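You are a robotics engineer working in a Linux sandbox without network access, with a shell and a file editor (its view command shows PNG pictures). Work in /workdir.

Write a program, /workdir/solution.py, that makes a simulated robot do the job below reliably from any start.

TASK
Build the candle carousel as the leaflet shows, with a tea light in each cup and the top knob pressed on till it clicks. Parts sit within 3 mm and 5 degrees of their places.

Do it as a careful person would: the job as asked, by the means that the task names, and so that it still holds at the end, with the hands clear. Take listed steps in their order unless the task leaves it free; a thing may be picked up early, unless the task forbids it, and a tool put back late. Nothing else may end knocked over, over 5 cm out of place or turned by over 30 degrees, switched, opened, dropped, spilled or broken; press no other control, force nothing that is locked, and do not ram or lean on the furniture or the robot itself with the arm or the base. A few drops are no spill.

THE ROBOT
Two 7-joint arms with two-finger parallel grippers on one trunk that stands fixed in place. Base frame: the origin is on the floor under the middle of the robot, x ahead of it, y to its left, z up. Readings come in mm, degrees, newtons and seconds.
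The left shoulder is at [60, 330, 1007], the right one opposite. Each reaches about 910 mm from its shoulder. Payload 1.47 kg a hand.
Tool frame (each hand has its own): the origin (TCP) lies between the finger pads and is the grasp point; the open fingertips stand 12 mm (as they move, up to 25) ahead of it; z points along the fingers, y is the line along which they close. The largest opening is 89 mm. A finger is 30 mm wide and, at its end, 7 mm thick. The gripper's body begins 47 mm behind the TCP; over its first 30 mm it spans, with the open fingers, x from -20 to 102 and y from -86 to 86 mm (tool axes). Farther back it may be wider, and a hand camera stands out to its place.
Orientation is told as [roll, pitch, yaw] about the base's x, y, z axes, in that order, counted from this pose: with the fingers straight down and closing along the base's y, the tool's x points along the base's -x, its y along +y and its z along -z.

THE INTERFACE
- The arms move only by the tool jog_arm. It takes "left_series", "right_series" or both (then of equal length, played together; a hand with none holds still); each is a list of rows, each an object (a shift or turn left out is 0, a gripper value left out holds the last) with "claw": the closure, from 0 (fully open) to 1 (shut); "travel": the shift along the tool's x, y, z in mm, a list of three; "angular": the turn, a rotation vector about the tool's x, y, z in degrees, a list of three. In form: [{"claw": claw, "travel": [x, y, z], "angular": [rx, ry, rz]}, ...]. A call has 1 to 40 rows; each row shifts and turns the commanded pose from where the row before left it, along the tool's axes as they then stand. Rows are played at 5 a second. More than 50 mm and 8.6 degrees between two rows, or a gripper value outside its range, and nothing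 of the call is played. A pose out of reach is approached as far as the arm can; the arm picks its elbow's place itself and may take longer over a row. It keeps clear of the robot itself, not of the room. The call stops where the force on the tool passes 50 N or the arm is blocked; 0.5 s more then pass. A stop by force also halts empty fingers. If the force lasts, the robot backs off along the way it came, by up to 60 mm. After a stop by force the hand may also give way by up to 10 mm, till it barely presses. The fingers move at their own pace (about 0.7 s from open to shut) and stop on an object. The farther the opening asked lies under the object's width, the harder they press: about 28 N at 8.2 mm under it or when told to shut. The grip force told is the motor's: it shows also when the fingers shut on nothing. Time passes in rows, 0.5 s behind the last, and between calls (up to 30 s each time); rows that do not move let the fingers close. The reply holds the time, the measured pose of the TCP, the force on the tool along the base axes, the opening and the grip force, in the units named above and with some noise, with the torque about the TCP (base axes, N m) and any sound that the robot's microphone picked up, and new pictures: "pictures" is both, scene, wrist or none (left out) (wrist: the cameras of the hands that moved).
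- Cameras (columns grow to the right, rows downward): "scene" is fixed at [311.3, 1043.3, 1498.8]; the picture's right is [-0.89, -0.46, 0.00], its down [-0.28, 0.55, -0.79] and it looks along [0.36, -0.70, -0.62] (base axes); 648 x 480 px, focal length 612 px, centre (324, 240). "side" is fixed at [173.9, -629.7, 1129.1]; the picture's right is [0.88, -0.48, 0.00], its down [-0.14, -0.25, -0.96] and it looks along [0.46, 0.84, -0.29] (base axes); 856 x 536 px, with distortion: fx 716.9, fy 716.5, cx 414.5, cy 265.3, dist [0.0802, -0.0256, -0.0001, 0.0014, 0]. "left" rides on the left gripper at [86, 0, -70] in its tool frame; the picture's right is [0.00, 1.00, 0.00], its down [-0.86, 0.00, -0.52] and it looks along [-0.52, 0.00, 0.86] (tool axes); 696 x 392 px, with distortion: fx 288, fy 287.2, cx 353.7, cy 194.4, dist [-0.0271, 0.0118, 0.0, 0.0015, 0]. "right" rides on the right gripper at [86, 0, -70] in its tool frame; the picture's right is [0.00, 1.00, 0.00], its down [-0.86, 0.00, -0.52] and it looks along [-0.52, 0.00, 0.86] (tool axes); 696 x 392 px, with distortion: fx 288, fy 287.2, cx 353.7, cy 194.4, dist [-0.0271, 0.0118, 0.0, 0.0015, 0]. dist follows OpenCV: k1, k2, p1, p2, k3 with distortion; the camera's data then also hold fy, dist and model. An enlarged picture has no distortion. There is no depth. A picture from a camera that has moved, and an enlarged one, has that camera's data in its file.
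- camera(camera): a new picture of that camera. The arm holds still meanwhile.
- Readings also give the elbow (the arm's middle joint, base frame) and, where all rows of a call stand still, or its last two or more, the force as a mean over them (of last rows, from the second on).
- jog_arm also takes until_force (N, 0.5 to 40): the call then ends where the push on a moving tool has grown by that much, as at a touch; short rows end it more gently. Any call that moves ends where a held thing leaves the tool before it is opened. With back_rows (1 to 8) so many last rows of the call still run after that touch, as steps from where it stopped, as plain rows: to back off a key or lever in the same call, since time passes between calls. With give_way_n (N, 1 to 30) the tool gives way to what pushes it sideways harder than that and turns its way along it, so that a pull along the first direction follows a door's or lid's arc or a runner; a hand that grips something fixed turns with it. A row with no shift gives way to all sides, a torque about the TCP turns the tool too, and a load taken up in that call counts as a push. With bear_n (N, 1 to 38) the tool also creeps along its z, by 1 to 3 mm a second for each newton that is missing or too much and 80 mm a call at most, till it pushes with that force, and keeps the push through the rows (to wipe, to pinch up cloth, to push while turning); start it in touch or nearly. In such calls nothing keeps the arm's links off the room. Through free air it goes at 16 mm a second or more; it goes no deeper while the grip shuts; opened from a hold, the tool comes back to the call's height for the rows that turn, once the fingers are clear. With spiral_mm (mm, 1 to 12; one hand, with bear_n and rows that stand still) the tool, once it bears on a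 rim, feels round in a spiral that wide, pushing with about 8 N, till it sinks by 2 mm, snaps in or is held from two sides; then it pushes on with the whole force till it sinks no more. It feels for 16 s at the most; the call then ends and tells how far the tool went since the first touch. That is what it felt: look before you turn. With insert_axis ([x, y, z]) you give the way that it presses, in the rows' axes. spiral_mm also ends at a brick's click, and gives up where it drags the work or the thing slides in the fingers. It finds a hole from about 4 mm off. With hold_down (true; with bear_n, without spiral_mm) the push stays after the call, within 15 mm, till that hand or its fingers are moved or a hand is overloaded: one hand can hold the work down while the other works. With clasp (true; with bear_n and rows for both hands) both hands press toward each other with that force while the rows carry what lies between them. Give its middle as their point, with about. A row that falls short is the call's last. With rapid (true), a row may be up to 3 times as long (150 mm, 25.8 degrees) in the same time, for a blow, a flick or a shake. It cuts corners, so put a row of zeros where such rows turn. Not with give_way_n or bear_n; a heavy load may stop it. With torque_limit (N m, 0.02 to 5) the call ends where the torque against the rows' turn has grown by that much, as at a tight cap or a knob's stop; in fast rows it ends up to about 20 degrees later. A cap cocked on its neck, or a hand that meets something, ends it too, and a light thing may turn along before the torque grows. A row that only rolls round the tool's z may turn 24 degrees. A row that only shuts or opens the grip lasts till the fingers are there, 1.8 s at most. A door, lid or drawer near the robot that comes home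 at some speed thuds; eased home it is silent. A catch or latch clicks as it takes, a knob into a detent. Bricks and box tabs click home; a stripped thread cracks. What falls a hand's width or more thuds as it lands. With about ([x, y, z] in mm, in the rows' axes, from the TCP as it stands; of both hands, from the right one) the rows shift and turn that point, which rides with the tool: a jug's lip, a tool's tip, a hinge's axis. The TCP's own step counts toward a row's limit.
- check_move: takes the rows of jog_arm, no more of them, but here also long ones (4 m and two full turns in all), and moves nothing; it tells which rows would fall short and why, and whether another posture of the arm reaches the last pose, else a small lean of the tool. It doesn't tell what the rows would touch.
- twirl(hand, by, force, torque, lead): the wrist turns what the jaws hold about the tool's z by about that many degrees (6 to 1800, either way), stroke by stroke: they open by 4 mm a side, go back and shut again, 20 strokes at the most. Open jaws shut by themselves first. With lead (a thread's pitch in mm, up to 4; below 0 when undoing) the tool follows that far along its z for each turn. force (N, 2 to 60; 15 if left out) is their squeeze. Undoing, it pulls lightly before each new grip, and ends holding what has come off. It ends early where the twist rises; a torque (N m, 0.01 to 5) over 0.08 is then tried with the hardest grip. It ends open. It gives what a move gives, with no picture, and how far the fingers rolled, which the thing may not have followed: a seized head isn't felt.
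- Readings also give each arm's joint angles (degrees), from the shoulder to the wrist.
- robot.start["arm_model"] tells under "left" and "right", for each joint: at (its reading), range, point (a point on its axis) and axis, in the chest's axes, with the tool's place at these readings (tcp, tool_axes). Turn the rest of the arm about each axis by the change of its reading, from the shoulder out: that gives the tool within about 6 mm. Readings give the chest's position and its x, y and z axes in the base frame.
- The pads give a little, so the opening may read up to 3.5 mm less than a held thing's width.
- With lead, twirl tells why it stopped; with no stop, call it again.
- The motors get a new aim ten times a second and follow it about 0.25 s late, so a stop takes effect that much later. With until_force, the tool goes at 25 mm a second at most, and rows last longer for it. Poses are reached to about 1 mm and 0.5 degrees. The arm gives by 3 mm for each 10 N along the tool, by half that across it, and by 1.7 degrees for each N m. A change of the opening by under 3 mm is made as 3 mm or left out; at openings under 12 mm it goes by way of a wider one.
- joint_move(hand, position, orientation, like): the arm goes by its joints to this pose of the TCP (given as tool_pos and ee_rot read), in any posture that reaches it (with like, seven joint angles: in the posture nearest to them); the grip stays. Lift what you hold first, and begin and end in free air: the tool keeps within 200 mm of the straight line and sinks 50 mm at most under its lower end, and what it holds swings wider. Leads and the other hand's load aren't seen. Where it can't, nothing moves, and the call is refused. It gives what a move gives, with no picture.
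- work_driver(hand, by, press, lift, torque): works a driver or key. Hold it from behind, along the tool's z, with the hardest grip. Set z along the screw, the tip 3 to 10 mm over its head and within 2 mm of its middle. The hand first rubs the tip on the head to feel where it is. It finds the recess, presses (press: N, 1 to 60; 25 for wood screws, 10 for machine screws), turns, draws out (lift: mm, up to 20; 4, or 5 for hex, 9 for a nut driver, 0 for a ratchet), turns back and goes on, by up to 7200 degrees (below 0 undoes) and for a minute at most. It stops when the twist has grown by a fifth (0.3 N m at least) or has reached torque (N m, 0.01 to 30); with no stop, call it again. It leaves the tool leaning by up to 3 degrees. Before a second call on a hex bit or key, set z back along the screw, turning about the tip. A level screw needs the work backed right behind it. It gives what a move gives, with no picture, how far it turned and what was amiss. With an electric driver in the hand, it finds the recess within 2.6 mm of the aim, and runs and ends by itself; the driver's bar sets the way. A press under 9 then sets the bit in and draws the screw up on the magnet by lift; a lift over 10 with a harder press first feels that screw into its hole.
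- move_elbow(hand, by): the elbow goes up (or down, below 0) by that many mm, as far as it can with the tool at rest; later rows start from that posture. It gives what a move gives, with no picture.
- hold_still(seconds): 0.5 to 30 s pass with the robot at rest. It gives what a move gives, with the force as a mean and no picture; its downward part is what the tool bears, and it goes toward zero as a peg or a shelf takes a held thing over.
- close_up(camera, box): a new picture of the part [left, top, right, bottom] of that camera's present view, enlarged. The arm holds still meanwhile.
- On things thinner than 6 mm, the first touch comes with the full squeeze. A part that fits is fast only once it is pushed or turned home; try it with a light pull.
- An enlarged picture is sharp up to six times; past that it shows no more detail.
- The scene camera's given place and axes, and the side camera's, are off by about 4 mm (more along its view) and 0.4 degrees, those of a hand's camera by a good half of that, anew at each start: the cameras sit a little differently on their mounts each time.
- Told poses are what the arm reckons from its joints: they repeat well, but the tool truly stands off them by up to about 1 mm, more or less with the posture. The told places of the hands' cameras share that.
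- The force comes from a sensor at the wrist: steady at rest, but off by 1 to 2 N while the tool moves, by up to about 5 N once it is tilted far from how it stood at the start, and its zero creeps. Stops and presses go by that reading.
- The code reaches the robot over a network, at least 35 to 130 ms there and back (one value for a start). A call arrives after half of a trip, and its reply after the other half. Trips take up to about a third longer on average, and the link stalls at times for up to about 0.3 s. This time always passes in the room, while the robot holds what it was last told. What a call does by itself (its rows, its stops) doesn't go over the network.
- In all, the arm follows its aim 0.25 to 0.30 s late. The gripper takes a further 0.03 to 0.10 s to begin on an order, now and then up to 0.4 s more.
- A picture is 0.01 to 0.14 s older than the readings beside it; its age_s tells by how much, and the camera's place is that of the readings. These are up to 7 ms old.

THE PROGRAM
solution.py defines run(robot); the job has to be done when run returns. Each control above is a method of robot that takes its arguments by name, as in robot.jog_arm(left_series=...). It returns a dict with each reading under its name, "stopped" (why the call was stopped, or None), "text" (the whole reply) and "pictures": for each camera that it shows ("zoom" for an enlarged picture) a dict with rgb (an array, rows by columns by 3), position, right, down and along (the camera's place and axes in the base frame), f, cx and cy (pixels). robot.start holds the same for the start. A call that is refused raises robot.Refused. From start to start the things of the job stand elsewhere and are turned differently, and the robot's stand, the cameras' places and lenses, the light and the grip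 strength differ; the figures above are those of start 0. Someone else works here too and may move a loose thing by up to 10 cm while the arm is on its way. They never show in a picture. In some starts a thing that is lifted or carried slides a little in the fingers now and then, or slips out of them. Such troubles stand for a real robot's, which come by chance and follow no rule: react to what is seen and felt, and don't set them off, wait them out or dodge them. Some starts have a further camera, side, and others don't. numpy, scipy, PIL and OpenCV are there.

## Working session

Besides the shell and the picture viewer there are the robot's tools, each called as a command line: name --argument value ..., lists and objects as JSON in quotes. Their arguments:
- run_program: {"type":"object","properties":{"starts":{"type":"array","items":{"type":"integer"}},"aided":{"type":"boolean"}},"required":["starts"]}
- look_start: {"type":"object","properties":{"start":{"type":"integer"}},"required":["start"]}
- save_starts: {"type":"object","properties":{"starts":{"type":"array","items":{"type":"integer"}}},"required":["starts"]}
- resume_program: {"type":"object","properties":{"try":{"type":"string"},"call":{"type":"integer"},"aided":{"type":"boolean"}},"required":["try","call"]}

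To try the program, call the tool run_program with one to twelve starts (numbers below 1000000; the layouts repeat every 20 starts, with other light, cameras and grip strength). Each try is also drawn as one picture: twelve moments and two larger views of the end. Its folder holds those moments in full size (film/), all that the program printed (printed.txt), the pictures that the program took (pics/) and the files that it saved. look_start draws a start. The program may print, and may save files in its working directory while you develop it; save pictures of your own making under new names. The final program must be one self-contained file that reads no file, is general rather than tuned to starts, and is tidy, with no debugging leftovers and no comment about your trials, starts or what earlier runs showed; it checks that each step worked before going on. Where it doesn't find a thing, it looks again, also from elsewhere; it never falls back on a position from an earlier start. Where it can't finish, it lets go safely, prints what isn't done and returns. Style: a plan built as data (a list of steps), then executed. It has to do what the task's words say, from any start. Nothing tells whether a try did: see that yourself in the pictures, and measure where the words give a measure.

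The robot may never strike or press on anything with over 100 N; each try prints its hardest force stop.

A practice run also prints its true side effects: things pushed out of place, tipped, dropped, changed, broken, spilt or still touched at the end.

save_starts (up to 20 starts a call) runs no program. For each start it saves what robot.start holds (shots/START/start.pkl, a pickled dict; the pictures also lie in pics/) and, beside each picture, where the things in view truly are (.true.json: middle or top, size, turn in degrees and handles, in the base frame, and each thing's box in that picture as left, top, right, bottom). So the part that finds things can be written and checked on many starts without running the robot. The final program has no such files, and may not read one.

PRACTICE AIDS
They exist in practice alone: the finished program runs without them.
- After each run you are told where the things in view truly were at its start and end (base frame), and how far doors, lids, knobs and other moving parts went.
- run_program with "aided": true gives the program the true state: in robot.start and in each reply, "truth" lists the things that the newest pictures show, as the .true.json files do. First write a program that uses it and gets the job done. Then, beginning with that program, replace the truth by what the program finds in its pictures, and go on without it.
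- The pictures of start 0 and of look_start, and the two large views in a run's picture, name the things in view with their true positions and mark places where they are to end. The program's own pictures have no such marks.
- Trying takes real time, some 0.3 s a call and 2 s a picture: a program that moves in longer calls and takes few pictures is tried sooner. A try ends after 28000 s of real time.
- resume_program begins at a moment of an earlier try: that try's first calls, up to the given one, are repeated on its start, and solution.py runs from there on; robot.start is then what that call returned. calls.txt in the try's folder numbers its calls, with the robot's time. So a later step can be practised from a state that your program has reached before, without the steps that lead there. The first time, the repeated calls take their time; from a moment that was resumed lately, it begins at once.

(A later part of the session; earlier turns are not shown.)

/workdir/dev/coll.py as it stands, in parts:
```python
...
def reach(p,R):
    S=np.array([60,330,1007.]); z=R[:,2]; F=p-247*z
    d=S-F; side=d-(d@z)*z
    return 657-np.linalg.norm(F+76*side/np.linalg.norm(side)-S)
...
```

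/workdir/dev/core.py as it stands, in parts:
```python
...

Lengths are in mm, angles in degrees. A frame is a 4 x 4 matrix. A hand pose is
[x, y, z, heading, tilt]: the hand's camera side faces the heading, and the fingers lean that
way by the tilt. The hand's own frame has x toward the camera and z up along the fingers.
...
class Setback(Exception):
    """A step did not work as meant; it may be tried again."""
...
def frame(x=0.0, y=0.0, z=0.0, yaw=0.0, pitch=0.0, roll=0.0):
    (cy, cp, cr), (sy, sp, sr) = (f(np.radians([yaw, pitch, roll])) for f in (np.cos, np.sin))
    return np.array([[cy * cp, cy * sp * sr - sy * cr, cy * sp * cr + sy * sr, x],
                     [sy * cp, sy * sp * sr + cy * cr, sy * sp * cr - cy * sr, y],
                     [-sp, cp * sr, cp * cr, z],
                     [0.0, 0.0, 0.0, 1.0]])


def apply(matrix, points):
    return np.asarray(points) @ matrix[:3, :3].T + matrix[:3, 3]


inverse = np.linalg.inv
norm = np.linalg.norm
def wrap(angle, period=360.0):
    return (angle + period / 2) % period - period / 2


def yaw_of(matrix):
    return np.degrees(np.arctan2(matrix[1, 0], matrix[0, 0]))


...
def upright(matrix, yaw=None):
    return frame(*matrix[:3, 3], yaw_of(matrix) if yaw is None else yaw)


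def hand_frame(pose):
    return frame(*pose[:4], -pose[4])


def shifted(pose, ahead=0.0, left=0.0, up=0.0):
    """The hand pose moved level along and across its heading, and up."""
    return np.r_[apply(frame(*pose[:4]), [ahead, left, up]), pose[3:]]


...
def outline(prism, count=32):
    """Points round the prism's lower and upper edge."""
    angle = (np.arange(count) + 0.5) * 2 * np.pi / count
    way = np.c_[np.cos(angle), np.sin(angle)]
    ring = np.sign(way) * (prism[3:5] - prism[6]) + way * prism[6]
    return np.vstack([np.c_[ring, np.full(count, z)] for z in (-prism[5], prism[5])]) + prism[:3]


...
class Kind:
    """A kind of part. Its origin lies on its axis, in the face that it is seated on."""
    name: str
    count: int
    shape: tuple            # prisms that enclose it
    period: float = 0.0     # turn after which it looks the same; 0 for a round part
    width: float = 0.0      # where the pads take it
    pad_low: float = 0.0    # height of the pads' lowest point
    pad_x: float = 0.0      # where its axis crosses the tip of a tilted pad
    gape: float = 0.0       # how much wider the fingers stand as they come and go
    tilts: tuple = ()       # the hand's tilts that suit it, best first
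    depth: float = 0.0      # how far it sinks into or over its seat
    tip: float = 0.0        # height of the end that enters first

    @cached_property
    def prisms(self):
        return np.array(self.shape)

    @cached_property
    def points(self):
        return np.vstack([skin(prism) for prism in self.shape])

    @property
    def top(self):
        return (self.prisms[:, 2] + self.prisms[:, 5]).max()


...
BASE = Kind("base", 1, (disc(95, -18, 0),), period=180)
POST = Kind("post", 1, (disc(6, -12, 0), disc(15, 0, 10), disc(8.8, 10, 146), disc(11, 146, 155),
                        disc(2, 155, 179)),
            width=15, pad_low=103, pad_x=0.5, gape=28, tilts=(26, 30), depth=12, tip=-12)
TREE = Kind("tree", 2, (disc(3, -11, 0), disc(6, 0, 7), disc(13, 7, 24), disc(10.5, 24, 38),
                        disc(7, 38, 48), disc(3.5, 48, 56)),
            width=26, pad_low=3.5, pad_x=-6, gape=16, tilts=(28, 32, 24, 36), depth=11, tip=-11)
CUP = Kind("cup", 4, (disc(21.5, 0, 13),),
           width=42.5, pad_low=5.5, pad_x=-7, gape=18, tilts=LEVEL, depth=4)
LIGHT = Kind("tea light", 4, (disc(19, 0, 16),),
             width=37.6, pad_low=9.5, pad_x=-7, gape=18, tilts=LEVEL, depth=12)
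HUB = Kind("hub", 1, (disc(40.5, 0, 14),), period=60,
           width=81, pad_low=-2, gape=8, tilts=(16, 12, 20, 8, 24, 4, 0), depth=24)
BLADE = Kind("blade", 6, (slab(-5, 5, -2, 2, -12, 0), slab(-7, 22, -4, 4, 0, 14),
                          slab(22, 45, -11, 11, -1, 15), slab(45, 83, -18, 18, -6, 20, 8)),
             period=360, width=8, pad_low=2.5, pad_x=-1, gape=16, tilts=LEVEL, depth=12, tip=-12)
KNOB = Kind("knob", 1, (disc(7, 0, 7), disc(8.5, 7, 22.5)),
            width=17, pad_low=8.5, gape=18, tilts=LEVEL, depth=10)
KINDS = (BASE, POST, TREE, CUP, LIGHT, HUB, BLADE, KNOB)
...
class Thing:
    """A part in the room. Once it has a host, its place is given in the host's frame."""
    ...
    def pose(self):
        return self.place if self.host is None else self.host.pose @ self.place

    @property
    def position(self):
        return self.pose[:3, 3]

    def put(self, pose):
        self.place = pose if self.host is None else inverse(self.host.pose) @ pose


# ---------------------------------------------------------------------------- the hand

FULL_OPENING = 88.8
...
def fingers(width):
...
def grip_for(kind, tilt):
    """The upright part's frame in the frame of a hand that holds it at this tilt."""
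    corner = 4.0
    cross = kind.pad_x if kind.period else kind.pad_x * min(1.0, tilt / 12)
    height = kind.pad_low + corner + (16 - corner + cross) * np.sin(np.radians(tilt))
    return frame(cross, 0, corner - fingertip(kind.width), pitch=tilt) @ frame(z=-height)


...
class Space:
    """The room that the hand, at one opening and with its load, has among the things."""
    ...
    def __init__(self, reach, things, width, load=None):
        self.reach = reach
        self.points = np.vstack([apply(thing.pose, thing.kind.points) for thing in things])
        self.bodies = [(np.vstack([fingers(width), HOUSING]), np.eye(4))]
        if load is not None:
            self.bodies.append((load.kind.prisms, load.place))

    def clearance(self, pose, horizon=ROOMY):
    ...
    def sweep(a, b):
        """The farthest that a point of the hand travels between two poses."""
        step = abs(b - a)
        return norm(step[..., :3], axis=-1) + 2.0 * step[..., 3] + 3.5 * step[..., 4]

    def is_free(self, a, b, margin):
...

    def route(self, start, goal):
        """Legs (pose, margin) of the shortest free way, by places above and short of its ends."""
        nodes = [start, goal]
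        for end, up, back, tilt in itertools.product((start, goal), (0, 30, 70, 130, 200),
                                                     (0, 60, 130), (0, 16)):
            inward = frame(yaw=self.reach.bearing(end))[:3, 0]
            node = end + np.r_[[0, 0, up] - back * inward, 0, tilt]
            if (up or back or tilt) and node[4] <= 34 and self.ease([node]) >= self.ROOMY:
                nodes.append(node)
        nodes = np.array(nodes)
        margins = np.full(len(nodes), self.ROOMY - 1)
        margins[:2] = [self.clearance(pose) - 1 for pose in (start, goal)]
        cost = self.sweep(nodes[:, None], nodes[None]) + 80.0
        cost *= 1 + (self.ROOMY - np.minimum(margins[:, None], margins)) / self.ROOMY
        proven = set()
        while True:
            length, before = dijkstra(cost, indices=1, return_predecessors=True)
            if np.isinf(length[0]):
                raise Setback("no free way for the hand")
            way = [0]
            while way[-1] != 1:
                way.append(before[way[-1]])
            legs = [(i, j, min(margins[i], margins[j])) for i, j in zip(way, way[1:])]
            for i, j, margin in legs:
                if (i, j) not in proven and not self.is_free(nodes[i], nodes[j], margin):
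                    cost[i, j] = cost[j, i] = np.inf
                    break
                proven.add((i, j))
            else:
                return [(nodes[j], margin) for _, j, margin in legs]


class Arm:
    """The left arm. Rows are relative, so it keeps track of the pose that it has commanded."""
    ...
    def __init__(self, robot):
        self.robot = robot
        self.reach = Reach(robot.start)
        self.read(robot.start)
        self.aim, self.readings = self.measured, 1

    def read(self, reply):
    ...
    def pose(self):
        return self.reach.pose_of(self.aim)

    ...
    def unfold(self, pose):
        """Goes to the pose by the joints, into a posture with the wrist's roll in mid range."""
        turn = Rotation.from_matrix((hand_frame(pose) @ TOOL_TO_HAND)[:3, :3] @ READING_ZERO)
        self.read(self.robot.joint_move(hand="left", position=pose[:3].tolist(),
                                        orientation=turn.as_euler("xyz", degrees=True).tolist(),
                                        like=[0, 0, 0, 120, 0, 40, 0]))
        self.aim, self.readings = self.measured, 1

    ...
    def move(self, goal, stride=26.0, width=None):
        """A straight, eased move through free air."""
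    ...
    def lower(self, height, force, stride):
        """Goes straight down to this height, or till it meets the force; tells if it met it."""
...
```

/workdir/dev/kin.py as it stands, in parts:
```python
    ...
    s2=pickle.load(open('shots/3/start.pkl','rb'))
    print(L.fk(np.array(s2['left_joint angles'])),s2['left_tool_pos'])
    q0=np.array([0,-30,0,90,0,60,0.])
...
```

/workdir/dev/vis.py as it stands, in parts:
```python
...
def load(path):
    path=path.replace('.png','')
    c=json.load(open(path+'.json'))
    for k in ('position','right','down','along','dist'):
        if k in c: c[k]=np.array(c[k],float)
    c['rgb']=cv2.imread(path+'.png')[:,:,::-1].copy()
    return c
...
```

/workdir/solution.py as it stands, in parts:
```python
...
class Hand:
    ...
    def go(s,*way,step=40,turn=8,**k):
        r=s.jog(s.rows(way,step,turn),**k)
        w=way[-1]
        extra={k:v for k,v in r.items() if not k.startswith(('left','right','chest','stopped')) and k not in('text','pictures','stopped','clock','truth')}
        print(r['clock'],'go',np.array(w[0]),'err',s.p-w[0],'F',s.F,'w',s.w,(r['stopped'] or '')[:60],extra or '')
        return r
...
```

```bash
cd /workdir && python3 - <<'E'
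import re
s=open('dev/core.py').read()
a=s.index('# ---------------------------------------------------------------------------- the hand')
head,tail=s[:a],s[a:]
head=head.replace("A hand pose is\n[x, y, z, heading, tilt]","A stance of the hand is\n[x, y, z, heading, tilt]")
head=head.replace("def hand_frame(pose):\n    return frame(*pose[:4], -pose[4])","def hand_frame(stance):\n    return frame(*stance[:4], -stance[4])")
head=head.replace('''def shifted(pose, ahead=0.0, left=0.0, up=0.0):
    """The hand pose moved level along and across its heading, and up."""
    return np.r_[apply(frame(*pose[:4]), [ahead, left, up]), pose[3:]]''','''def shifted(stance, ahead=0.0, left=0.0, up=0.0):
    """The stance moved level along and across its heading, and up."""
    return np.r_[apply(frame(*stance[:4]), [ahead, left, up]), stance[3:]]''')
tail=tail.replace('thing.pose','thing.POSE')
tail=re.sub(r'\bposes\b','stances',tail); tail=re.sub(r'\bpose\b','stance',tail); tail=tail.replace('pose_of','stance_of').replace('thing.POSE','thing.pose').replace('self.measured','self.pose').replace('Which hand stances','Which stances')
open('dev/core.py','w').write(head+tail)
E
cat > dev/eye_truth.py <<'E'


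import pickle, time
np.set_printoptions(precision=1, suppress=True, linewidth=170)
LOG = []
CENTRE = {"post": ("carousel post", [0, 0, 83.5]), "tree": ("wooden tree", [0, 0, 22.5]), "cup": ("candle cup", [0, 0, 6.5]),
          "tea light": ("tea light", [0, 0, 8]), "hub": ("fan hub", [0, 0, 7]), "blade": ("fan blade", [38, 0, 4]), "knob": ("knob", [0, 0, 11]), "base": ("base", [0, 0, -9])}


class Eye:
    def __init__(self, robot, arm):
        self.robot, self.arm = robot, arm
        self.lens = robot.start["pictures"]["left"]
        c = self.lens
        T = np.eye(4); T[:3, :3] = np.c_[c["right"], c["down"], c["along"]]; T[:3, 3] = c["position"]
        self.mount = inverse(arm.pose) @ T

    def zoom(self, points, tag, things=()):
        c = self.lens
        P = apply(inverse(self.arm.pose @ self.mount), points)
        u = P[:, :2] / P[:, 2:] * c["f"] + [c["cx"], c["cy"]]
        size = np.array(c["rgb"].shape[1::-1])
        scale = np.clip(((u.max(0) - u.min(0)) / size).max(), 1 / 5, 1)
        mid = np.clip((u.max(0) + u.min(0)) / 2, size * scale / 2, size * (1 - scale / 2))
        r = self.robot.close_up(camera="left", box=[int(v) for v in np.r_[mid - size * scale / 2, mid + size * scale / 2]])
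        self.log(r, "zoom", tag, things)
        return r

    def log(self, r, cam, tag, things):
        pic = dict(r["pictures"][cam]); pic["rgb"] = cv2.imencode(".png", pic["rgb"][:, :, ::-1])[1]
        ix = {id(t): i for i, t in enumerate(things)}
        LOG.append(dict(tag=tag, pic=pic, hand=self.arm.pose, width=self.arm.width, truth=r.get("truth"), clock=self.arm.reply["clock"],
                        things=[(t.kind.name, t.place.copy(), "hand" if t.host is self.arm else ix.get(id(t.host)), t.seat) for t in things]))

    def calibrate(self):
        for w in (88.8, 50, 16):
            self.arm.grip(w)
            self.zoom(apply(self.arm.pose, np.vstack([outline(p) for p in fingers(w)[[0, 4]] * [1, 1, 1, 1.2, 3, 1.1, 1]])), ("fingers", w))

    def survey(self):
        self.log(self.robot.camera(camera="left"), "left", ("survey",), [])
        T = lambda k, *a, **kw: Thing(k, frame(*a, **kw))
        return ([T(BASE, 725, 250, 744), T(POST, 795, 95, 740), T(TREE, 795, 17, 738), T(TREE, 795, -47, 738), T(HUB, 695, 605, 738, 30), T(KNOB, 589, 250, 726)]
                + [T(CUP, 705, y, 726) for y in (100, 25, -50, -125)] + [T(LIGHT, 615, y, 726) for y in (100, 25, -50, -125)]
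                + [T(BLADE, x, y, 738.6, 0, 3) for x in (579.5, 709.5) for y in (395, 463, 531)])

    def measure(self, thing, things, tag=""):
        pts = apply(thing.pose, np.vstack([outline(p + [0, 0, 0, 8, 8, 0, 0]) for p in thing.kind.prisms]))
        r = self.zoom(pts, (tag, things.index(thing)), things)
        name, c = CENTRE[thing.kind.name]
        mine = apply(thing.pose, c)
        tr = r.get("truth") or []
        tr = [t for t in (tr["things"] if isinstance(tr, dict) else tr) if name in t["name"]]
        if not tr:
            print("   ", tag, thing.kind.name, "no truth")
            return True
        t = min(tr, key=lambda t: norm(mine - t["centre"]))
        d = np.array(t["centre"]) - mine
        print("   ", tag, thing.kind.name, "truth-mine", d, "yaw", t["yaw"], round(yaw_of(thing.pose), 1), "tilt", t["tilt"])
        if norm(d) > 2.5:
            thing.put(frame(*d) @ thing.pose)
        if thing.kind is HUB and thing.seat is not None:
            thing.put(upright(thing.pose, yaw_of(thing.pose) + wrap(t["yaw"] - yaw_of(thing.pose), 60)))
        return True
E
cat > dev/job.py <<'E'


# ---------------------------------------------------------------------------- the job

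SEATS = {POST: (BASE, [frame()]),
         TREE: (BASE, [frame(y=y) for y in (-74, 74)]),
         CUP: (BASE, [frame(x, y, -4) for x in (-45, 45) for y in (-45, 45)]),
         LIGHT: (CUP, [frame(z=1)]),
         HUB: (POST, [frame(z=155, yaw=30)]),
         BLADE: (HUB, [frame(z=14, yaw=yaw) @ frame(x=30) for yaw in range(0, 360, 60)]),
         KNOB: (HUB, [frame(z=14)])}
LIFT = {POST: 90, TREE: 65, CUP: 45, LIGHT: 45, HUB: 45, BLADE: 45, KNOB: 45}
PEEK = {POST: (0, 0, 22), TREE: (0, 0, 22), CUP: (0, 0, 25), LIGHT: (0, 0, 30), HUB: (-50, 0, 45),
        BLADE: (0, 22, 42), KNOB: (-25, 0, 35)}


class Builder:
    def __init__(self, robot):
        self.robot = robot
        self.arm = Arm(robot)
        self.reach = self.arm.reach
        self.eye = Eye(robot, self.arm)
        self.things = []

    @property
    def held(self):
        return next((thing for thing in self.things if thing.host is self.arm), None)

    def space(self, width, without=(), load=None):
        things = [t for t in self.things if t.host is not self.arm and t not in without]
        return Space(self.reach, things, width, load)

    def travel(self, goal):
        for stance, margin in self.space(self.arm.width, load=self.held).route(self.arm.stance, goal):
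            self.arm.move(stance, stride=26.0 if margin > 10 else 12.0)

    def begin(self):
        start = self.robot.start
        self.robot.joint_move(hand="right", position=[400, -650, 1050], orientation=[0, 0, -45], like=start["right_joint angles"])
        self.arm.unfold(np.r_[self.reach.shoulder + [540, -50, 0], 0, 31])
        self.eye.calibrate()
        self.arm.grip(FULL_OPENING)
        self.things = self.eye.survey()

    def next_seat(self, kind):
        host_kind, seats = SEATS[kind]
        taken = [(t.host, t.seat) for t in self.things if t.kind is kind]
        hosts = [t for t in self.things if t.kind is host_kind and (t.seat is not None or t.kind is BASE)]
        free = [(host, i) for host in hosts for i in range(len(seats)) if (host, i) not in taken]
        spot = lambda seat: (seat[0].pose @ seats[seat[1]])[:3, 3]
        if kind is not BLADE:
            return max(free, key=lambda seat: norm(spot(seat) - self.reach.shoulder))
        store = np.mean([t.position for t in self.things if t.kind is kind and t.seat is None], axis=0)
        return max(free, key=lambda seat: ((seat[0], (seat[1] + 3) % 6) in taken, norm(spot(seat) - store)))

    def best_stance(self, kind, pose, grip, space, rise):
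        """The roomiest stance that holds a part of this kind at this pose, with its ease."""
        bearing = self.reach.bearing(pose[:3, 3])
        if kind.period:
            yaws = yaw_of(pose) + np.arange(0, 360, kind.period)
        else:
            yaws = bearing + np.arange(-160, 161, 4)
        best = (-np.inf, None)
        for yaw in sorted(yaws, key=lambda yaw: abs(wrap(yaw - bearing))):
            stance = self.reach.stance_of(upright(pose, yaw) @ inverse(grip))
            ease = space.ease([shifted(stance, up=up) for up in np.linspace(0, rise, 3)])
            if ease - abs(wrap(yaw - bearing)) / 80 * (not kind.period) > best[0]:
                best = (ease - abs(wrap(yaw - bearing)) / 80 * (not kind.period), stance)
            if best[0] >= Space.ROOMY - abs(wrap(yaw - bearing)) / 80:
                break
        return best

    def supports(self, host):
        return [host, host.host] if host.kind in (CUP, HUB) else [host]

    def choose(self, kind, parts, host, seat):
        target = host.pose @ SEATS[kind][1][seat]
        width = kind.width + kind.gape
        space = self.space(kind.width + 8, self.supports(host))
        options = []
        for rank, tilt in enumerate(kind.tilts):
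            grip = grip_for(kind, tilt)
            placing = self.best_stance(kind, target, grip, space, kind.depth + 20)[0]
            for part in parts:
                picking, stance = self.best_stance(kind, part.pose, grip, self.space(width, [part]), LIFT[kind])
                score = min(picking, placing) - 0.4 * rank - norm(part.position - target[:3, 3]) / 100
                options.append((score, min(picking, placing), part, tilt))
        score, ease, part, tilt = max(options, key=lambda option: option[0])
        print(kind.name, "from", part.position, "to", target[:3, 3], "tilt", tilt, "ease", round(ease, 1), "t", self.arm.reply["clock"])
        if ease < 2:
            raise Setback("no grip")
        return part, tilt

    def pick(self, part, tilt):
        kind, arm = part.kind, self.arm
        grip, width = grip_for(kind, tilt), min(kind.width + kind.gape, FULL_OPENING)
        for _ in range(3):
            stance = self.best_stance(kind, part.pose, grip, self.space(width, [part]), LIFT[kind])[1]
            self.travel(shifted(stance, up=LIFT[kind]))
            if abs(arm.width - width) > 3:
                arm.grip(width)
            before = part.position
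            self.eye.measure(part, self.things, "hover")
            if norm(part.position - before) < 6:
                break
        stance = self.reach.stance_of(upright(part.pose, stance[3]) @ inverse(grip))
        arm.move(shifted(stance, up=kind.top - kind.pad_low + 8), stride=14)
        if arm.lower(stance[2], force=8, stride=5):
            raise Setback("touched on the way down")
        if kind is not BLADE:
            part.place = upright(part.pose, stance[3])
        arm.grip(max(kind.width - 9, 0))
        print("    gripped", arm.width, arm.force, np.round(arm.reply["left_joint angles"]))
        if abs(arm.width - kind.width) > 3.5:
            raise Setback("not gripped")
        part.place, part.host = inverse(arm.pose) @ part.pose, arm
        self.eye.measure(part, self.things, "gripped")
        arm.move(shifted(arm.stance, up=16), stride=4)
        arm.move(shifted(arm.stance, up=29), stride=14)

    def stance_over(self, part, target, heading):
        grip, tip = part.place, [0, 0, part.kind.tip]
        stance = self.reach.stance_of(upright(target, heading) @ inverse(grip))
        stance[:3] += apply(target, tip) - apply(hand_frame(stance) @ grip, tip)
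        return stance

    def place(self, part, host, seat):
        kind, arm = part.kind, self.arm
        local = SEATS[kind][1][seat]
        space = self.space(kind.width + 8, self.supports(host))
        ease, stance = self.best_stance(kind, host.pose @ local, part.place, space, kind.depth + 20)
        print("    place", stance, round(ease, 1))
        self.travel(shifted(stance, *PEEK[kind]))
        self.eye.measure(part, self.things, "held")
        self.eye.measure(host, self.things, "host")
        target = host.pose @ local
        heading = stance[3] + (wrap(yaw_of(target) - stance[3], kind.period) if kind.period else 0)
        stance = self.stance_over(part, target, heading)
        short = max(0.0, kind.depth - kind.pad_low + 0.5) if kind is LIGHT else -1.0
        arm.move(shifted(stance, up=kind.depth + 10), stride=10)
        arm.move(shifted(stance, up=kind.depth + 3), stride=4)
        print("    entry error", arm.pose[:3, 3] - shifted(stance, up=kind.depth + 3)[:3], np.round(arm.reply["left_joint angles"]), arm.force)
        for push in range(2):
            met = arm.lower(stance[2] + short, force=6, stride=1.5)
            gap = arm.height - stance[2] - max(short, 0)
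            print("    lowered", met, "gap", round(gap, 1), arm.pose[:2, 3] - stance[:2], arm.force, self.extras())
            if gap < 1.5:
                break
        if kind is KNOB:
            for force in (15, 25, 35):
                met = arm.lower(stance[2] - 8, force=force, stride=1.0)
                print("    pressed", force, met, "gap", round(arm.height - stance[2], 1), arm.force, self.extras())
        self.eye.measure(part, self.things, "seated")
        arm.grip(min(kind.width + (kind.gape if kind is POST else 8), FULL_OPENING))
        part.host, part.seat = host, seat
        part.put(upright(target, heading))
        arm.move(shifted(arm.stance, up=max(kind.top - kind.pad_low + 12, 30)), stride=10)
        self.eye.measure(part, self.things, "placed")

    def extras(self):
        return {k: v for k, v in self.arm.reply.items() if not k.startswith(("left_", "right_", "chest", "stopped")) and k not in ("text", "pictures", "clock", "truth")}

    def fit(self, kind):
        host, seat = self.next_seat(kind)
        part, tilt = self.choose(kind, [t for t in self.things if t.kind is kind and t.seat is None], host, seat)
        self.pick(part, tilt)
        self.place(part, host, seat)


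def run(robot):
    builder = Builder(robot)
    try:
        builder.begin()
        for kind in KINDS[1:]:
            for _ in range(kind.count):
                builder.fit(kind)
        builder.travel(np.r_[builder.reach.shoulder + [480, -50, 40], 0, 31])
    except Setback as trouble:
        print("SETBACK", trouble, builder.arm.reply["clock"], builder.arm.stance, builder.extras())
        builder.eye.log(robot.camera(camera="left"), "left", ("trouble",), builder.things)
        print(robot.camera(camera="scene").get("truth"))
    finally:
        pickle.dump(LOG, open("log.pkl", "wb"))
E
cat dev/core.py dev/eye_truth.py dev/job.py > solution.py && python3 -c "import solution"
cat > dev/fake.py <<'E'
"""A kinematic stand-in for the robot: checks the planning without the simulator."""
import pickle, sys, numpy as np, time
sys.path.insert(0,'/workdir')
import solution as S
from scipy.spatial.transform import Rotation
class Fake:
    class Refused(Exception): pass
    def __init__(s):
        s.start=pickle.load(open('/workdir/shots/0/start.pkl','rb')); s.T=np.eye(4); s.w=88.8; s.t=0
    def reply(s):
        r=dict(s.start); r['left_tool_pos']=s.T[:3,3].tolist(); r['left_ee_rot']=Rotation.from_matrix(s.T[:3,:3]@S.READING_ZERO).as_euler('xyz',degrees=True).tolist()
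        r['left_width']=s.w; r['clock']=round(s.t,1); r['pictures']={'zoom':s.start['pictures']['left'],'left':s.start['pictures']['left']}; r.pop('arm_model'); return r
    def joint_move(s,hand,position,orientation,like):
        if hand=='left': s.T[:3,3]=position; s.T[:3,:3]=Rotation.from_euler('xyz',orientation,degrees=True).as_matrix()@S.READING_ZERO
        return s.reply()
    def jog_arm(s,left_series,**k):
        assert len(left_series)<=40
        for row in left_series:
            D=np.eye(4); D[:3,3]=row.get('travel',[0,0,0]); D[:3,:3]=Rotation.from_rotvec(row.get('angular',[0,0,0]),degrees=True).as_matrix()
            assert np.linalg.norm(D[:3,3])<=50 and np.linalg.norm(row.get('angular',[0,0,0]))<=8.6,row
            s.T=s.T@D; s.t+=.2
            if 'claw' in row:
                w=89.5*(1-row['claw']); s.w=min(w,88.8) if w>s.w or not any(abs(w-max(k.width-9,0))<.01 for k in S.KINDS[1:]) else w+9
        s.t+=.6; return s.reply()
    def camera(s,camera): return s.reply()
    def close_up(s,camera,box): return s.reply()
t=time.time(); S.run(Fake()); print('cpu',time.time()-t)
E
cd /tmp && python3 /workdir/dev/fake.py | grep -v "no truth\|gripped\|entry\|lowered"
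```

```text
post from [795.  95. 740.] to [725. 250. 744.] tilt 26 ease 14.0 t 3.2
    place [715.4 251.2 875.1  -6.9  26. ] 14.0
tree from [795.  17. 738.] to [725. 176. 744.] tilt 28 ease 13.6 t 26.6
    place [720.7 174.8 775.5  15.   28. ] 13.6
tree from [795. -47. 738.] to [725. 324. 744.] tilt 32 ease 13.4 t 47.6
    place [720.8 328.2 775.5 -44.5  32. ] 13.4
cup from [705. 100. 726.] to [770. 205. 740.] tilt 16 ease 8.3 t 72.6
    place [770.4 206.3 771.6  74.   16. ] 8.3
SETBACK no free way for the hand 84.4 [705.8  99.  802.6 -51.6  16. ] {}
None
cpu 7.758804798126221
```

```bash
cd /workdir && python3 - <<'E'
s=open('dev/core.py').read()
a=s.index('    def route(self'); b=s.index('        proven = set()')
s=s[:a]+'''    def route(self, start, goal):
        """Legs (stance, margin) of the shortest free way, by places round its two ends."""
        nodes, homes = [start, goal], [0, 1]
        for home, up, back, side, tilt in itertools.product(
                (0, 1), (0, 30, 70, 130, 200), (0, 60, 130), (0, -80, 80), (0, 16)):
            offset = apply(frame(yaw=self.reach.bearing(nodes[home])), [-back, side, up])
            node = nodes[home] + np.r_[offset, 0, tilt]
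            if offset.any() and node[4] <= 34 and self.ease([node]) >= self.ROOMY:
                nodes.append(node)
                homes.append(home)
        nodes, homes = np.array(nodes), np.array(homes)
        margins = np.full(len(nodes), self.ROOMY - 1)
        margins[:2] = [self.clearance(stance) - 1 for stance in (start, goal)]
        tight = self.ROOMY - 1 - np.minimum(margins[:, None], margins)
        length = self.sweep(nodes[:, None], nodes[None])
        cost = length * (1 + tight / 8) + 80.0
        cost[(tight > 2) & (homes[:, None] != homes) & (length > 150)] = np.inf
'''+s[b:]
s=s.replace('''                if (i, j) not in proven and not self.is_free(nodes[i], nodes[j], margin):''','''                ends = nodes[[i, j] if j != 1 else [j, i]]
                if (i, j) not in proven and not self.is_free(*ends, margin):''')
open('dev/core.py','w').write(s)
E
cat dev/core.py dev/eye_truth.py dev/job.py > solution.py; cd /tmp && python3 /workdir/dev/fake.py | grep -v "no truth\|gripped\|entry\|lowered\|pressed"
```

```text
post from [795.  95. 740.] to [725. 250. 744.] tilt 26 ease 14.0 t 3.2
    place [715.4 251.2 875.1  -6.9  26. ] 14.0
tree from [795.  17. 738.] to [725. 176. 744.] tilt 28 ease 13.6 t 26.2
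    place [720.7 174.8 775.5  15.   28. ] 13.6
tree from [795. -47. 738.] to [725. 324. 744.] tilt 32 ease 13.4 t 48.2
    place [720.8 328.2 775.5 -44.5  32. ] 13.4
cup from [705. 100. 726.] to [770. 205. 740.] tilt 16 ease 8.3 t 73.4
    place [770.4 206.3 771.6  74.   16. ] 8.3
cup from [705.  25. 726.] to [770. 295. 740.] tilt 0 ease 7.6 t 98.2
    place [770.  295.  769.1   9.2  -0. ] 7.6
cup from [705. -50. 726.] to [680. 205. 740.] tilt 20 ease 10.8 t 125.0
    place [679.9 205.  772.  -19.4  20. ] 10.8
cup from [ 705. -125.  726.] to [680. 295. 740.] tilt 20 ease 10.1 t 149.2
    place [679.9 295.  772.   16.8  20. ] 10.1
tea light from [615. 100. 726.] to [770. 205. 741.] tilt 20 ease 9.7 t 171.8
    place [769.9 204.7 777.5  70.   20. ] 9.7
tea light from [615.  25. 726.] to [770. 295. 741.] tilt 16 ease 11.4 t 196.2
    place [770.3 293.8 777.1 -74.8  16. ] 11.4
tea light from [615. -50. 726.] to [680. 205. 741.] tilt 20 ease 14.0 t 223.4
    place [679.7 205.1 777.5 -15.4  20. ] 14.0
tea light from [ 615. -125.  726.] to [680. 295. 741.] tilt 20 ease 13.5 t 246.4
    place [679.7 294.9 777.5  16.8  20. ] 13.5
hub from [695. 605. 738.] to [725. 250. 899.] tilt 16 ease 14.0 t 267.8
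    place [722.2 248.8 914.9  23.1  16. ] 14.0
blade from [579.5 395.  738.6] to [721.4 220.2 913. ] tilt 0 ease 14.0 t 292.6
    place [721.5 220.6 940.3 -96.9   3. ] 14.0
blade from [709.5 463.  738.6] to [728.6 279.8 913. ] tilt 0 ease 14.0 t 316.6
    place [728.5 279.4 940.3  83.1   3. ] 14.0
blade from [709.5 395.  738.6] to [749. 232. 913.] tilt 12 ease 2.9 t 340.4
    place [745.1 234.9 942.1 -36.9  15. ] 2.9
blade from [579.5 463.  738.6] to [701. 268. 913.] tilt 0 ease 2.9 t 368.4
    place [701.3 267.7 940.3 143.1   3. ] 2.9
blade from [709.5 531.  738.6] to [697.4 238.2 913. ] tilt 0 ease 2.9 t 393.0
    place [ 697.8  238.4  940.3 -156.9    3. ] 2.9
blade from [579.5 531.  738.6] to [752.6 261.8 913. ] tilt 4 ease 2.9 t 424.0
    place [750.8 261.  941.   23.1   7. ] 2.9
knob from [589. 250. 726.] to [725. 250. 913.] tilt 4 ease 1.7 t 450.8
SETBACK no grip 450.8 [750.8 261.  970.   23.1   7. ] {}
None
cpu 64.33911657333374
```

```bash
cd /workdir && python3 - <<'E'
s=open('dev/job.py').read()
s=s.replace("part.put(upright(target, heading))","part.put(upright(target, heading) if kind.period else target)")
s=s.replace("self.space(kind.width + 8, self.supports(host))","self.space(kind.width + kind.let_go, self.supports(host))")
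s=s.replace("min(kind.width + (kind.gape if kind is POST else 8), FULL_OPENING)","min(kind.width + kind.let_go, FULL_OPENING)")
s=s.replace("score = min(picking, placing) - 0.4 * rank","score = min(picking, placing, 8) - 0.4 * rank")
open('dev/job.py','w').write(s)
s=open('dev/core.py').read()
s=s.replace("    gape: float = 0.0       # how much wider the fingers stand as they come and go\n","    gape: float = 0.0       # how much wider the fingers stand as they come for it\n    let_go: float = 8.0     # and as they leave it\n")
s=s.replace("gape=28, tilts","gape=28, let_go=24, tilts").replace("pad_x=-1, gape=16,","pad_x=-1, gape=16, let_go=5,").replace("pad_low=8.5, gape=18,","pad_low=9.5, gape=18, let_go=5,")
open('dev/core.py','w').write(s)
E
cat dev/core.py dev/eye_truth.py dev/job.py > solution.py; cd /tmp && python3 /workdir/dev/fake.py | grep  "from\|SET\|cpu"
```

```text
post from [795.  95. 740.] to [725. 250. 744.] tilt 26 ease 14.0 t 3.2
tree from [795.  17. 738.] to [725. 176. 744.] tilt 28 ease 13.6 t 26.2
tree from [795. -47. 738.] to [725. 324. 744.] tilt 28 ease 10.0 t 48.2
cup from [705. 100. 726.] to [770. 205. 740.] tilt 16 ease 8.3 t 72.8
cup from [705.  25. 726.] to [770. 295. 740.] tilt 0 ease 7.6 t 97.6
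cup from [705. -50. 726.] to [680. 205. 740.] tilt 8 ease 9.3 t 124.6
cup from [ 705. -125.  726.] to [680. 295. 740.] tilt 20 ease 10.0 t 149.2
tea light from [615. 100. 726.] to [770. 205. 741.] tilt 16 ease 7.6 t 171.2
SETBACK no free way for the hand 181.8 [616.1  99.5 807.1 -22.5  16. ] {}
cpu 35.384111404418945
```

run_program --starts '[0]' --aided true

```text
start 0: the program ran to its end; ended at 238 s after 170 calls; force stops 0; side effects: cc light0 is still touched; picture: runs/011_start0/film.png
truly, at the start (base frame, mm): carousel post middle [795.0, 95.0, 823.0], turned -90.0 degrees; wooden tree middle [795.0, 17.0, 760.0], turned -90.0 degrees; wooden tree middle [795.0, -47.0, 760.0], turned -90.0 degrees; candle cup middle [705.0, 100.0, 732.0], turned -90.0 degrees; tea light middle [615.0, 100.0, 734.0], turned -90.0 degrees; candle cup middle [705.0, 25.0, 732.0], turned -90.0 degrees; tea light middle [615.0, 25.0, 734.0], turned -90.0 degrees; candle cup middle [705.0, -50.0, 732.0], turned -90.0 degrees; tea light middle [615.0, -50.0, 734.0], turned -90.0 degrees; candle cup middle [705.0, -125.0, 732.0], turned -90.0 degrees; tea light middle [615.0, -125.0, 734.0], turned -90.0 degrees; fan hub middle [695.0, 605.0, 745.0], turned -90.0 degrees; fan blade middle [618.0, 395.0, 742.0], turned 0.0 degrees; fan blade middle [618.0, 463.0, 742.0], turned 0.0 degrees; fan blade middle [618.0, 531.0, 742.0], turned 0.0 degrees; fan blade middle [748.0, 395.0, 742.0], turned 0.0 degrees
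truly, at the end (base frame, mm): carousel post middle [725.0, 251.0, 827.0], turned -77.0 degrees; wooden tree middle [725.0, 177.0, 766.0], turned -52.0 degrees; wooden tree middle [725.0, 324.0, 766.0], turned -95.0 degrees; candle cup middle [770.0, 206.0, 745.0], turned 35.0 degrees; tea light middle [615.0, 101.0, 779.0], turned -90.0 degrees; candle cup middle [770.0, 296.0, 745.0], turned -56.0 degrees; tea light middle [615.0, 25.0, 734.0], turned -90.0 degrees; candle cup middle [680.0, 206.0, 745.0], turned -63.0 degrees; tea light middle [615.0, -50.0, 734.0], turned -90.0 degrees; candle cup middle [680.0, 296.0, 745.0], turned -38.0 degrees; tea light middle [615.0, -125.0, 734.0], turned -90.0 degrees; fan hub middle [695.0, 605.0, 745.0], turned -90.0 degrees; fan blade middle [619.0, 395.0, 742.0], turned 0.0 degrees; fan blade middle [618.0, 463.0, 742.0], turned 0.0 degrees; fan blade middle [618.0, 531.0, 742.0], turned 0.0 degrees; fan blade middle [749.0, 395.0, 742.0], turned 0.0 degrees
112.  -6.  18.   5.]
    gripped tea light truth-mine [0. 1. 0.] yaw -90.0 -22.5 tilt 0
    place [770.6 206.1 777.3  74.   16. ] 7.3
SETBACK no free way for the hand 233.6 [616.3  99.5 806.9 -22.5  16. ] {"left joints allow a turn about the tool's z of": [210.0, -210.0]}
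[{'name': 'carousel post', 'centre': [725.0, 251.0, 827.0], 'size': [30.0, 30.0, 192.0], 'yaw': -77.0, 'tilt': 0, 'foot_top_z': [731.0, 923.0]}, {'name': 'wooden tree', 'centre': [725.0, 177.0, 766.0], 'size': [26.0, 26.0, 67.0], 'yaw': -52.0, 'tilt': 0, 'foot_top_z': [733.0, 800.0]}, {'name': 'wooden tree', 'centre': [725.0, 324.0, 766.0], 'size': [26.0, 26.0, 67.0], 'yaw': -95.0, 'tilt': 0, 'foot_top_z': [733.0, 800.0]}, {'name': 'candle cup', 'centre': [770.0, 206.0, 745.0], 'size': [43.0, 43.0, 13.0], 'yaw': 35.0, 'tilt': 0, 'foot_top_z': [739.0, 752.0]}, {'name': 'tea light', 'centre': [615.0, 101.0, 779.0], 'size': [38.0, 38.0, 16.0], 'yaw': -90.0, 'tilt': 0, 'foot_top_z': [770.0, 787.0]}, {'name': 'candle cup', 'centre': [770.0, 296.0, 745.0], 'size': [43.0, 43.0, 13.0], 'yaw': -56.0, 'tilt': 0, 'foot_top_z': [739.0, 752.0]}, {'name': 'tea light', 'centre': [615.0, 25.0, 734.0], 'size': [38.0, 38.0, 16.0], 'yaw': -90.0, 'tilt': 0, 'foot_top_z': [726.0, 742.0]}, {'name': 'candle cup', 'centre': [680.0, 206.0, 745.0], 'size': [43.0, 43.0, 13.0], 'yaw': -63.0, 'tilt': 0, 'foot_top_z': [739.0, 752.0]}, {'name': 'tea light', 'centre': [615.0, -50.0, 734.0], 'size': [38.0, 38.0, 16.0], 'yaw': -90.0, 'tilt': 0, 'foot_top_z': [726.0, 742.0]}, {'name': 'candle cup', 'centre': [680.0, 296.0, 745.0], 'size': [43.0, 43.0, 13.0], 'yaw': -38.0, 'tilt': 0, 'foot_top_z': [739.0, 752.0]}, {'name': 'tea light', 'centre': [615.0, -125.0, 734.0], 'size': [38.0, 38.0, 16.0], 'yaw': -90.0, 'tilt': 0, 'foot_top_z': [726.0, 742.0]}, {'name': 'fan hub', 'centre': [695.0, 605.0, 745.0], 'size': [81.0, 81.0, 14.0], 'yaw': -90.0, 'tilt': 0, 'foot_top_z': [738.0, 752.0]}, {'name': 'fan blade', 'centre': [619.0, 395.0, 742.0], 'size': [90.0, 37.0, 31.0], 'yaw': 0.0, 'tilt': 3, 'foot_top_z': [724.0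, 760.0]}, {'name': 'fan blade', 'centre': [618.0, 463.0, 742.0], 'size': [90.0, 37.0, 31.0], 'yaw': 0.0, 'tilt': 3, 'foot_top_z': [724.0, 760.0]}, {'name': 'fan blade', 'centre': [618.0, 531.0, 742.0], 'size': [90.0, 37.0, 31.0], 'yaw': 0.0, 'tilt': 3, 'foot_top_z': [724.0, 760.0]}, {'name': 'fan blade', 'centre': [749.0, 395.0, 742.0], 'size': [90.0, 37.0, 31.0], 'yaw': 0.0, 'tilt': 3, 'foot_top_z': [724.0, 760.0]}]
```

```bash
cd /workdir && cut -c1-190 runs/011_start0/printed.txt | head -90; ls -la runs/011_start0
```

```text
post from [795.  95. 740.] to [725. 250. 744.] tilt 26 ease 14.0 t 10.7
    hover post truth-mine [ 0.   0.  -0.5] yaw -90.0 0.0 tilt 0
    gripped 15.1 [ 0.8 -1.3 -0.3] [17. 47.  1. 73. -1. 34.  0.]
    gripped post truth-mine [1.  0.  1.5] yaw -87.0 -17.7 tilt 1
    place [715.  250.8 875.5  -7.   25.9] 14.0
    held post truth-mine [ 1.4 -0.1  1.7] yaw -76.0 -6.6 tilt 1
    host base no truth
    entry error [-0.4  0.5  0.5] [  8.  26.  -2. 106.   2.  23.  -2.] [-0.1 -0.5 -0.6]
    lowered False gap -1.0 [0.2 0.2] [ 0.3 -0.4 -0.6] {"left joints allow a turn about the tool's z of": [210.0, -210.0]}
    seated post truth-mine [ 0.9 -0.   1.5] yaw -76.0 -7.1 tilt 1
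    placed post truth-mine [ 0.   0.  -0.5] yaw -77.0 0.0 tilt 0
tree from [795.  17. 738.] to [725. 176. 744.] tilt 28 ease 13.6 t 35.6
    hover tree truth-mine [ 0.   0.  -0.5] yaw -90.0 0.0 tilt 0
    gripped 26.0 [-0.5 -0.8  1.7] [21. 64.  4. 61. -5. 27.  3.]
    gripped tree truth-mine [0.  1.  0.5] yaw -91.0 -23.1 tilt 1
    place [720.6 175.2 776.5  15.2  28.2] 13.6
    held tree truth-mine [ 0.4  1.6 -0.2] yaw -52.0 15.0 tilt 0
    host base no truth
    entry error [-0.3 -0.4  0.9] [ 34.  43. -22. 100.  -6.  17.  42.] [-0.2 -0.7 -0.7]
    lowered False gap -0.0 [-0.2 -0.3] [ 0.3 -0.8  0.4] {"left joints allow a turn about the tool's z of": [250.0, -180.0]}
    seated tree truth-mine [0.2 1.3 0.5] yaw -52.0 15.1 tilt 0
    placed tree truth-mine [ 0.   1.  -0.5] yaw -52.0 0.0 tilt 0
tree from [795. -47. 738.] to [725. 324. 744.] tilt 28 ease 10.0 t 62.3
    hover tree truth-mine [ 0.   0.  -0.5] yaw -90.0 0.0 tilt 0
    gripped 26.0 [ 0.  -1.  -0.3] [26. 75.  4. 41. -5. 36.  2.]
    gripped tree truth-mine [ 0.  -0.   0.5] yaw -90.0 -27.2 tilt 1
    place [721.3 326.1 776.4 -32.5  28. ] 13.6
    held tree truth-mine [-0.  -0.3  0.1] yaw -95.0 -32.7 tilt 1
    host base no truth
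    entry error [-0.1  0.3 -0. ] [-21.  40.  22. 103.  13.  17. -51.] [-0.2 -0.9 -0.3]
    lowered False gap -0.0 [ 0.  -0.4] [-0.9 -0.8  1.6] {"left joints allow a turn about the tool's z of": [170.0, -260.0]}
    seated tree truth-mine [-0.   0.4  0.5] yaw -95.0 -32.7 tilt 1
    placed tree truth-mine [ 0.   0.  -0.5] yaw -95.0 0.0 tilt 0
cup from [705. 100. 726.] to [770. 205. 740.] tilt 16 ease 8.3 t 89.0
    hover cup truth-mine [ 0.   0.  -0.5] yaw -90.0 0.0 tilt 0
    gripped 42.4 [-0.5 -0.5 -0.2] [  4.  50.  17.  85.  -6.  33. -33.]
    gripped cup truth-mine [ 1.   1.  -0.5] yaw -90.0 -51.6 tilt 0
    place [770.  206.4 771.8  73.9  16.1] 8.3
    held cup truth-mine [-0.4  1.1  0.1] yaw 36.0 74.1 tilt 0
    host base no truth
    entry error [0.  0.2 0.4] [ 21.  70. -17.  41.  -0.  70.  89.] [-0.2  0.1 -0.3]
    lowered False gap -0.7 [-0.2 -0.7] [-0.3 -0.5 -0.4] {"left joints allow a turn about the tool's z of": [270.0, -90.0]}
    seated cup truth-mine [0.2 1.7 0.2] yaw 36.0 74.1 tilt 0
    placed cup truth-mine [ 0.   1.  -1.5] yaw 35.0 0.0 tilt 0
cup from [705.  25. 726.] to [770. 295. 740.] tilt 0 ease 7.6 t 120.2
    hover cup truth-mine [ 0.   0.  -0.5] yaw -90.0 0.0 tilt 0
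    gripped 42.8 [-0.2  0.  -0.2] [23. 69.  6. 44. -6. 67.  2.]
    gripped cup truth-mine [-0.   0.   0.5] yaw -90.0 -25.3 tilt 0
    place [769.6 294.7 769.5   9.1  -0.1] 7.3
    held cup truth-mine [-0.6  1.5 -0.4] yaw -56.0 9.2 tilt 0
    host base no truth
    entry error [-0.1 -0.4  0. ] [ 4. 66. -2. 46.  2. 68. 11.] [-0.4  0.1 -0.5]
    lowered False gap -1.2 [0.4 0.2] [-0.7 -0.1  0.7] {"left joints allow a turn about the tool's z of": [200.0, -170.0]}
    seated cup truth-mine [-0.3  0.9 -0.3] yaw -56.0 9.2 tilt 0
    placed cup truth-mine [ 0.   1.  -1.5] yaw -56.0 0.0 tilt 0
cup from [705. -50. 726.] to [680. 205. 740.] tilt 8 ease 9.3 t 157.9
    hover cup truth-mine [ 0.   0.  -0.5] yaw -90.0 0.0 tilt 0
    gripped 42.8 [-0.3 -0.1 -0.1] [27. 71.  8. 42. -9. 59.  3.]
    gripped cup truth-mine [-0.   1.   0.5] yaw -90.0 -30.5 tilt 0
    place [681.6 205.  771.   -3.5   8.2] 11.4
    held cup truth-mine [ 0.2  1.3 -0.3] yaw -63.0 -3.5 tilt 0
    host base no truth
    entry error [-0.3 -0.1 -0. ] [10. 40.  2. 95. -4. 37. 11.] [-0.5 -0.2 -0.7]
    lowered False gap -0.9 [ 0.  -0.2] [ 0.1 -0.3 -0.1] {"left joints allow a turn about the tool's z of": [210.0, -200.0]}
    seated cup truth-mine [-0.   1.1  0.4] yaw -63.0 -3.5 tilt 0
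    placed cup truth-mine [ 0.   1.  -1.5] yaw -63.0 0.0 tilt 0
cup from [ 705. -125.  726.] to [680. 295. 740.] tilt 20 ease 10.0 t 189.9
    hover cup truth-mine [ 0.   0.  -0.5] yaw -90.0 0.0 tilt 0
    gripped 42.8 [-0.3 -0.6  0. ] [ 31.  71.   9.  46. -11.  43.   4.]
    gripped cup truth-mine [-0.   1.   0.5] yaw -90.0 -35.2 tilt 0
    place [680.1 295.1 772.5  17.   20. ] 10.2
    held cup truth-mine [0.  1.5 0.1] yaw -38.0 16.8 tilt 0
    host base no truth
    entry error [0.2 0.6 0.2] [ 14.  34. -10. 110.  -7.  17.  29.] [-0.2 -0.2 -0.7]
    lowered False gap -0.8 [0.3 0.3] [-0.3 -0.4 -0.7] {"left joints allow a turn about the tool's z of": [240.0, -190.0]}
    seated cup truth-mine [-0.4  0.8  0.3] yaw -38.0 16.8 tilt 0
    placed cup truth-mine [ 0.   1.  -1.5] yaw -38.0 0.0 tilt 0
tea light from [615. 100. 726.] to [770. 205. 741.] tilt 16 ease 7.6 t 219.0
    hover tea light truth-mine [0. 0. 0.] yaw -90.0 0.0 tilt 0
    gripped 37.6 [-0.4 -0.6 -0.1] [ 18.  34.   4. 112.  -6.  18.   5.]
    gripped tea light truth-mine [0. 1. 0.] yaw -90.0 -22.5 tilt 0
    place [770.6 206.1 777.3  74.   16. ] 7.3
SETBACK no free way for the hand 233.6 [616.3  99.5 806.9 -22.5  16. ] {"left joints allow a turn about the tool's z of": [210.0, -210.0]}
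[{'name': 'carousel post', 'centre': [725.0, 251.0, 827.0], 'size': [30.0, 30.0, 192.0], 'yaw': -77.0, 'tilt': 0, 'foot_top_z': [731.0, 923.0]}, {'name': 'wooden tree', 'centre': [725.0, 177
total 22332
drwxr-xr-x  4 agent agent     4096 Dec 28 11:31 .
drwxr-xr-x 12 agent agent     4096 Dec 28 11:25 ..
-rw-r--r--  1 agent agent     3256 Jan  1  1970 calls.txt
drwxr-xr-x  2 agent agent     4096 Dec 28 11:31 film
-rw-r--r--  1 agent agent  1820486 Jan  1  1970 film.png
-rw-r--r--  1 agent agent 20981134 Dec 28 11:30 log.pkl
drwxr-xr-x  2 agent agent     4096 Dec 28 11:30 pics
-rw-r--r--  1 agent agent     7842 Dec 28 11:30 printed.txt
-rw-r--r--  1 agent agent    30721 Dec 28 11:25 solution.py
```

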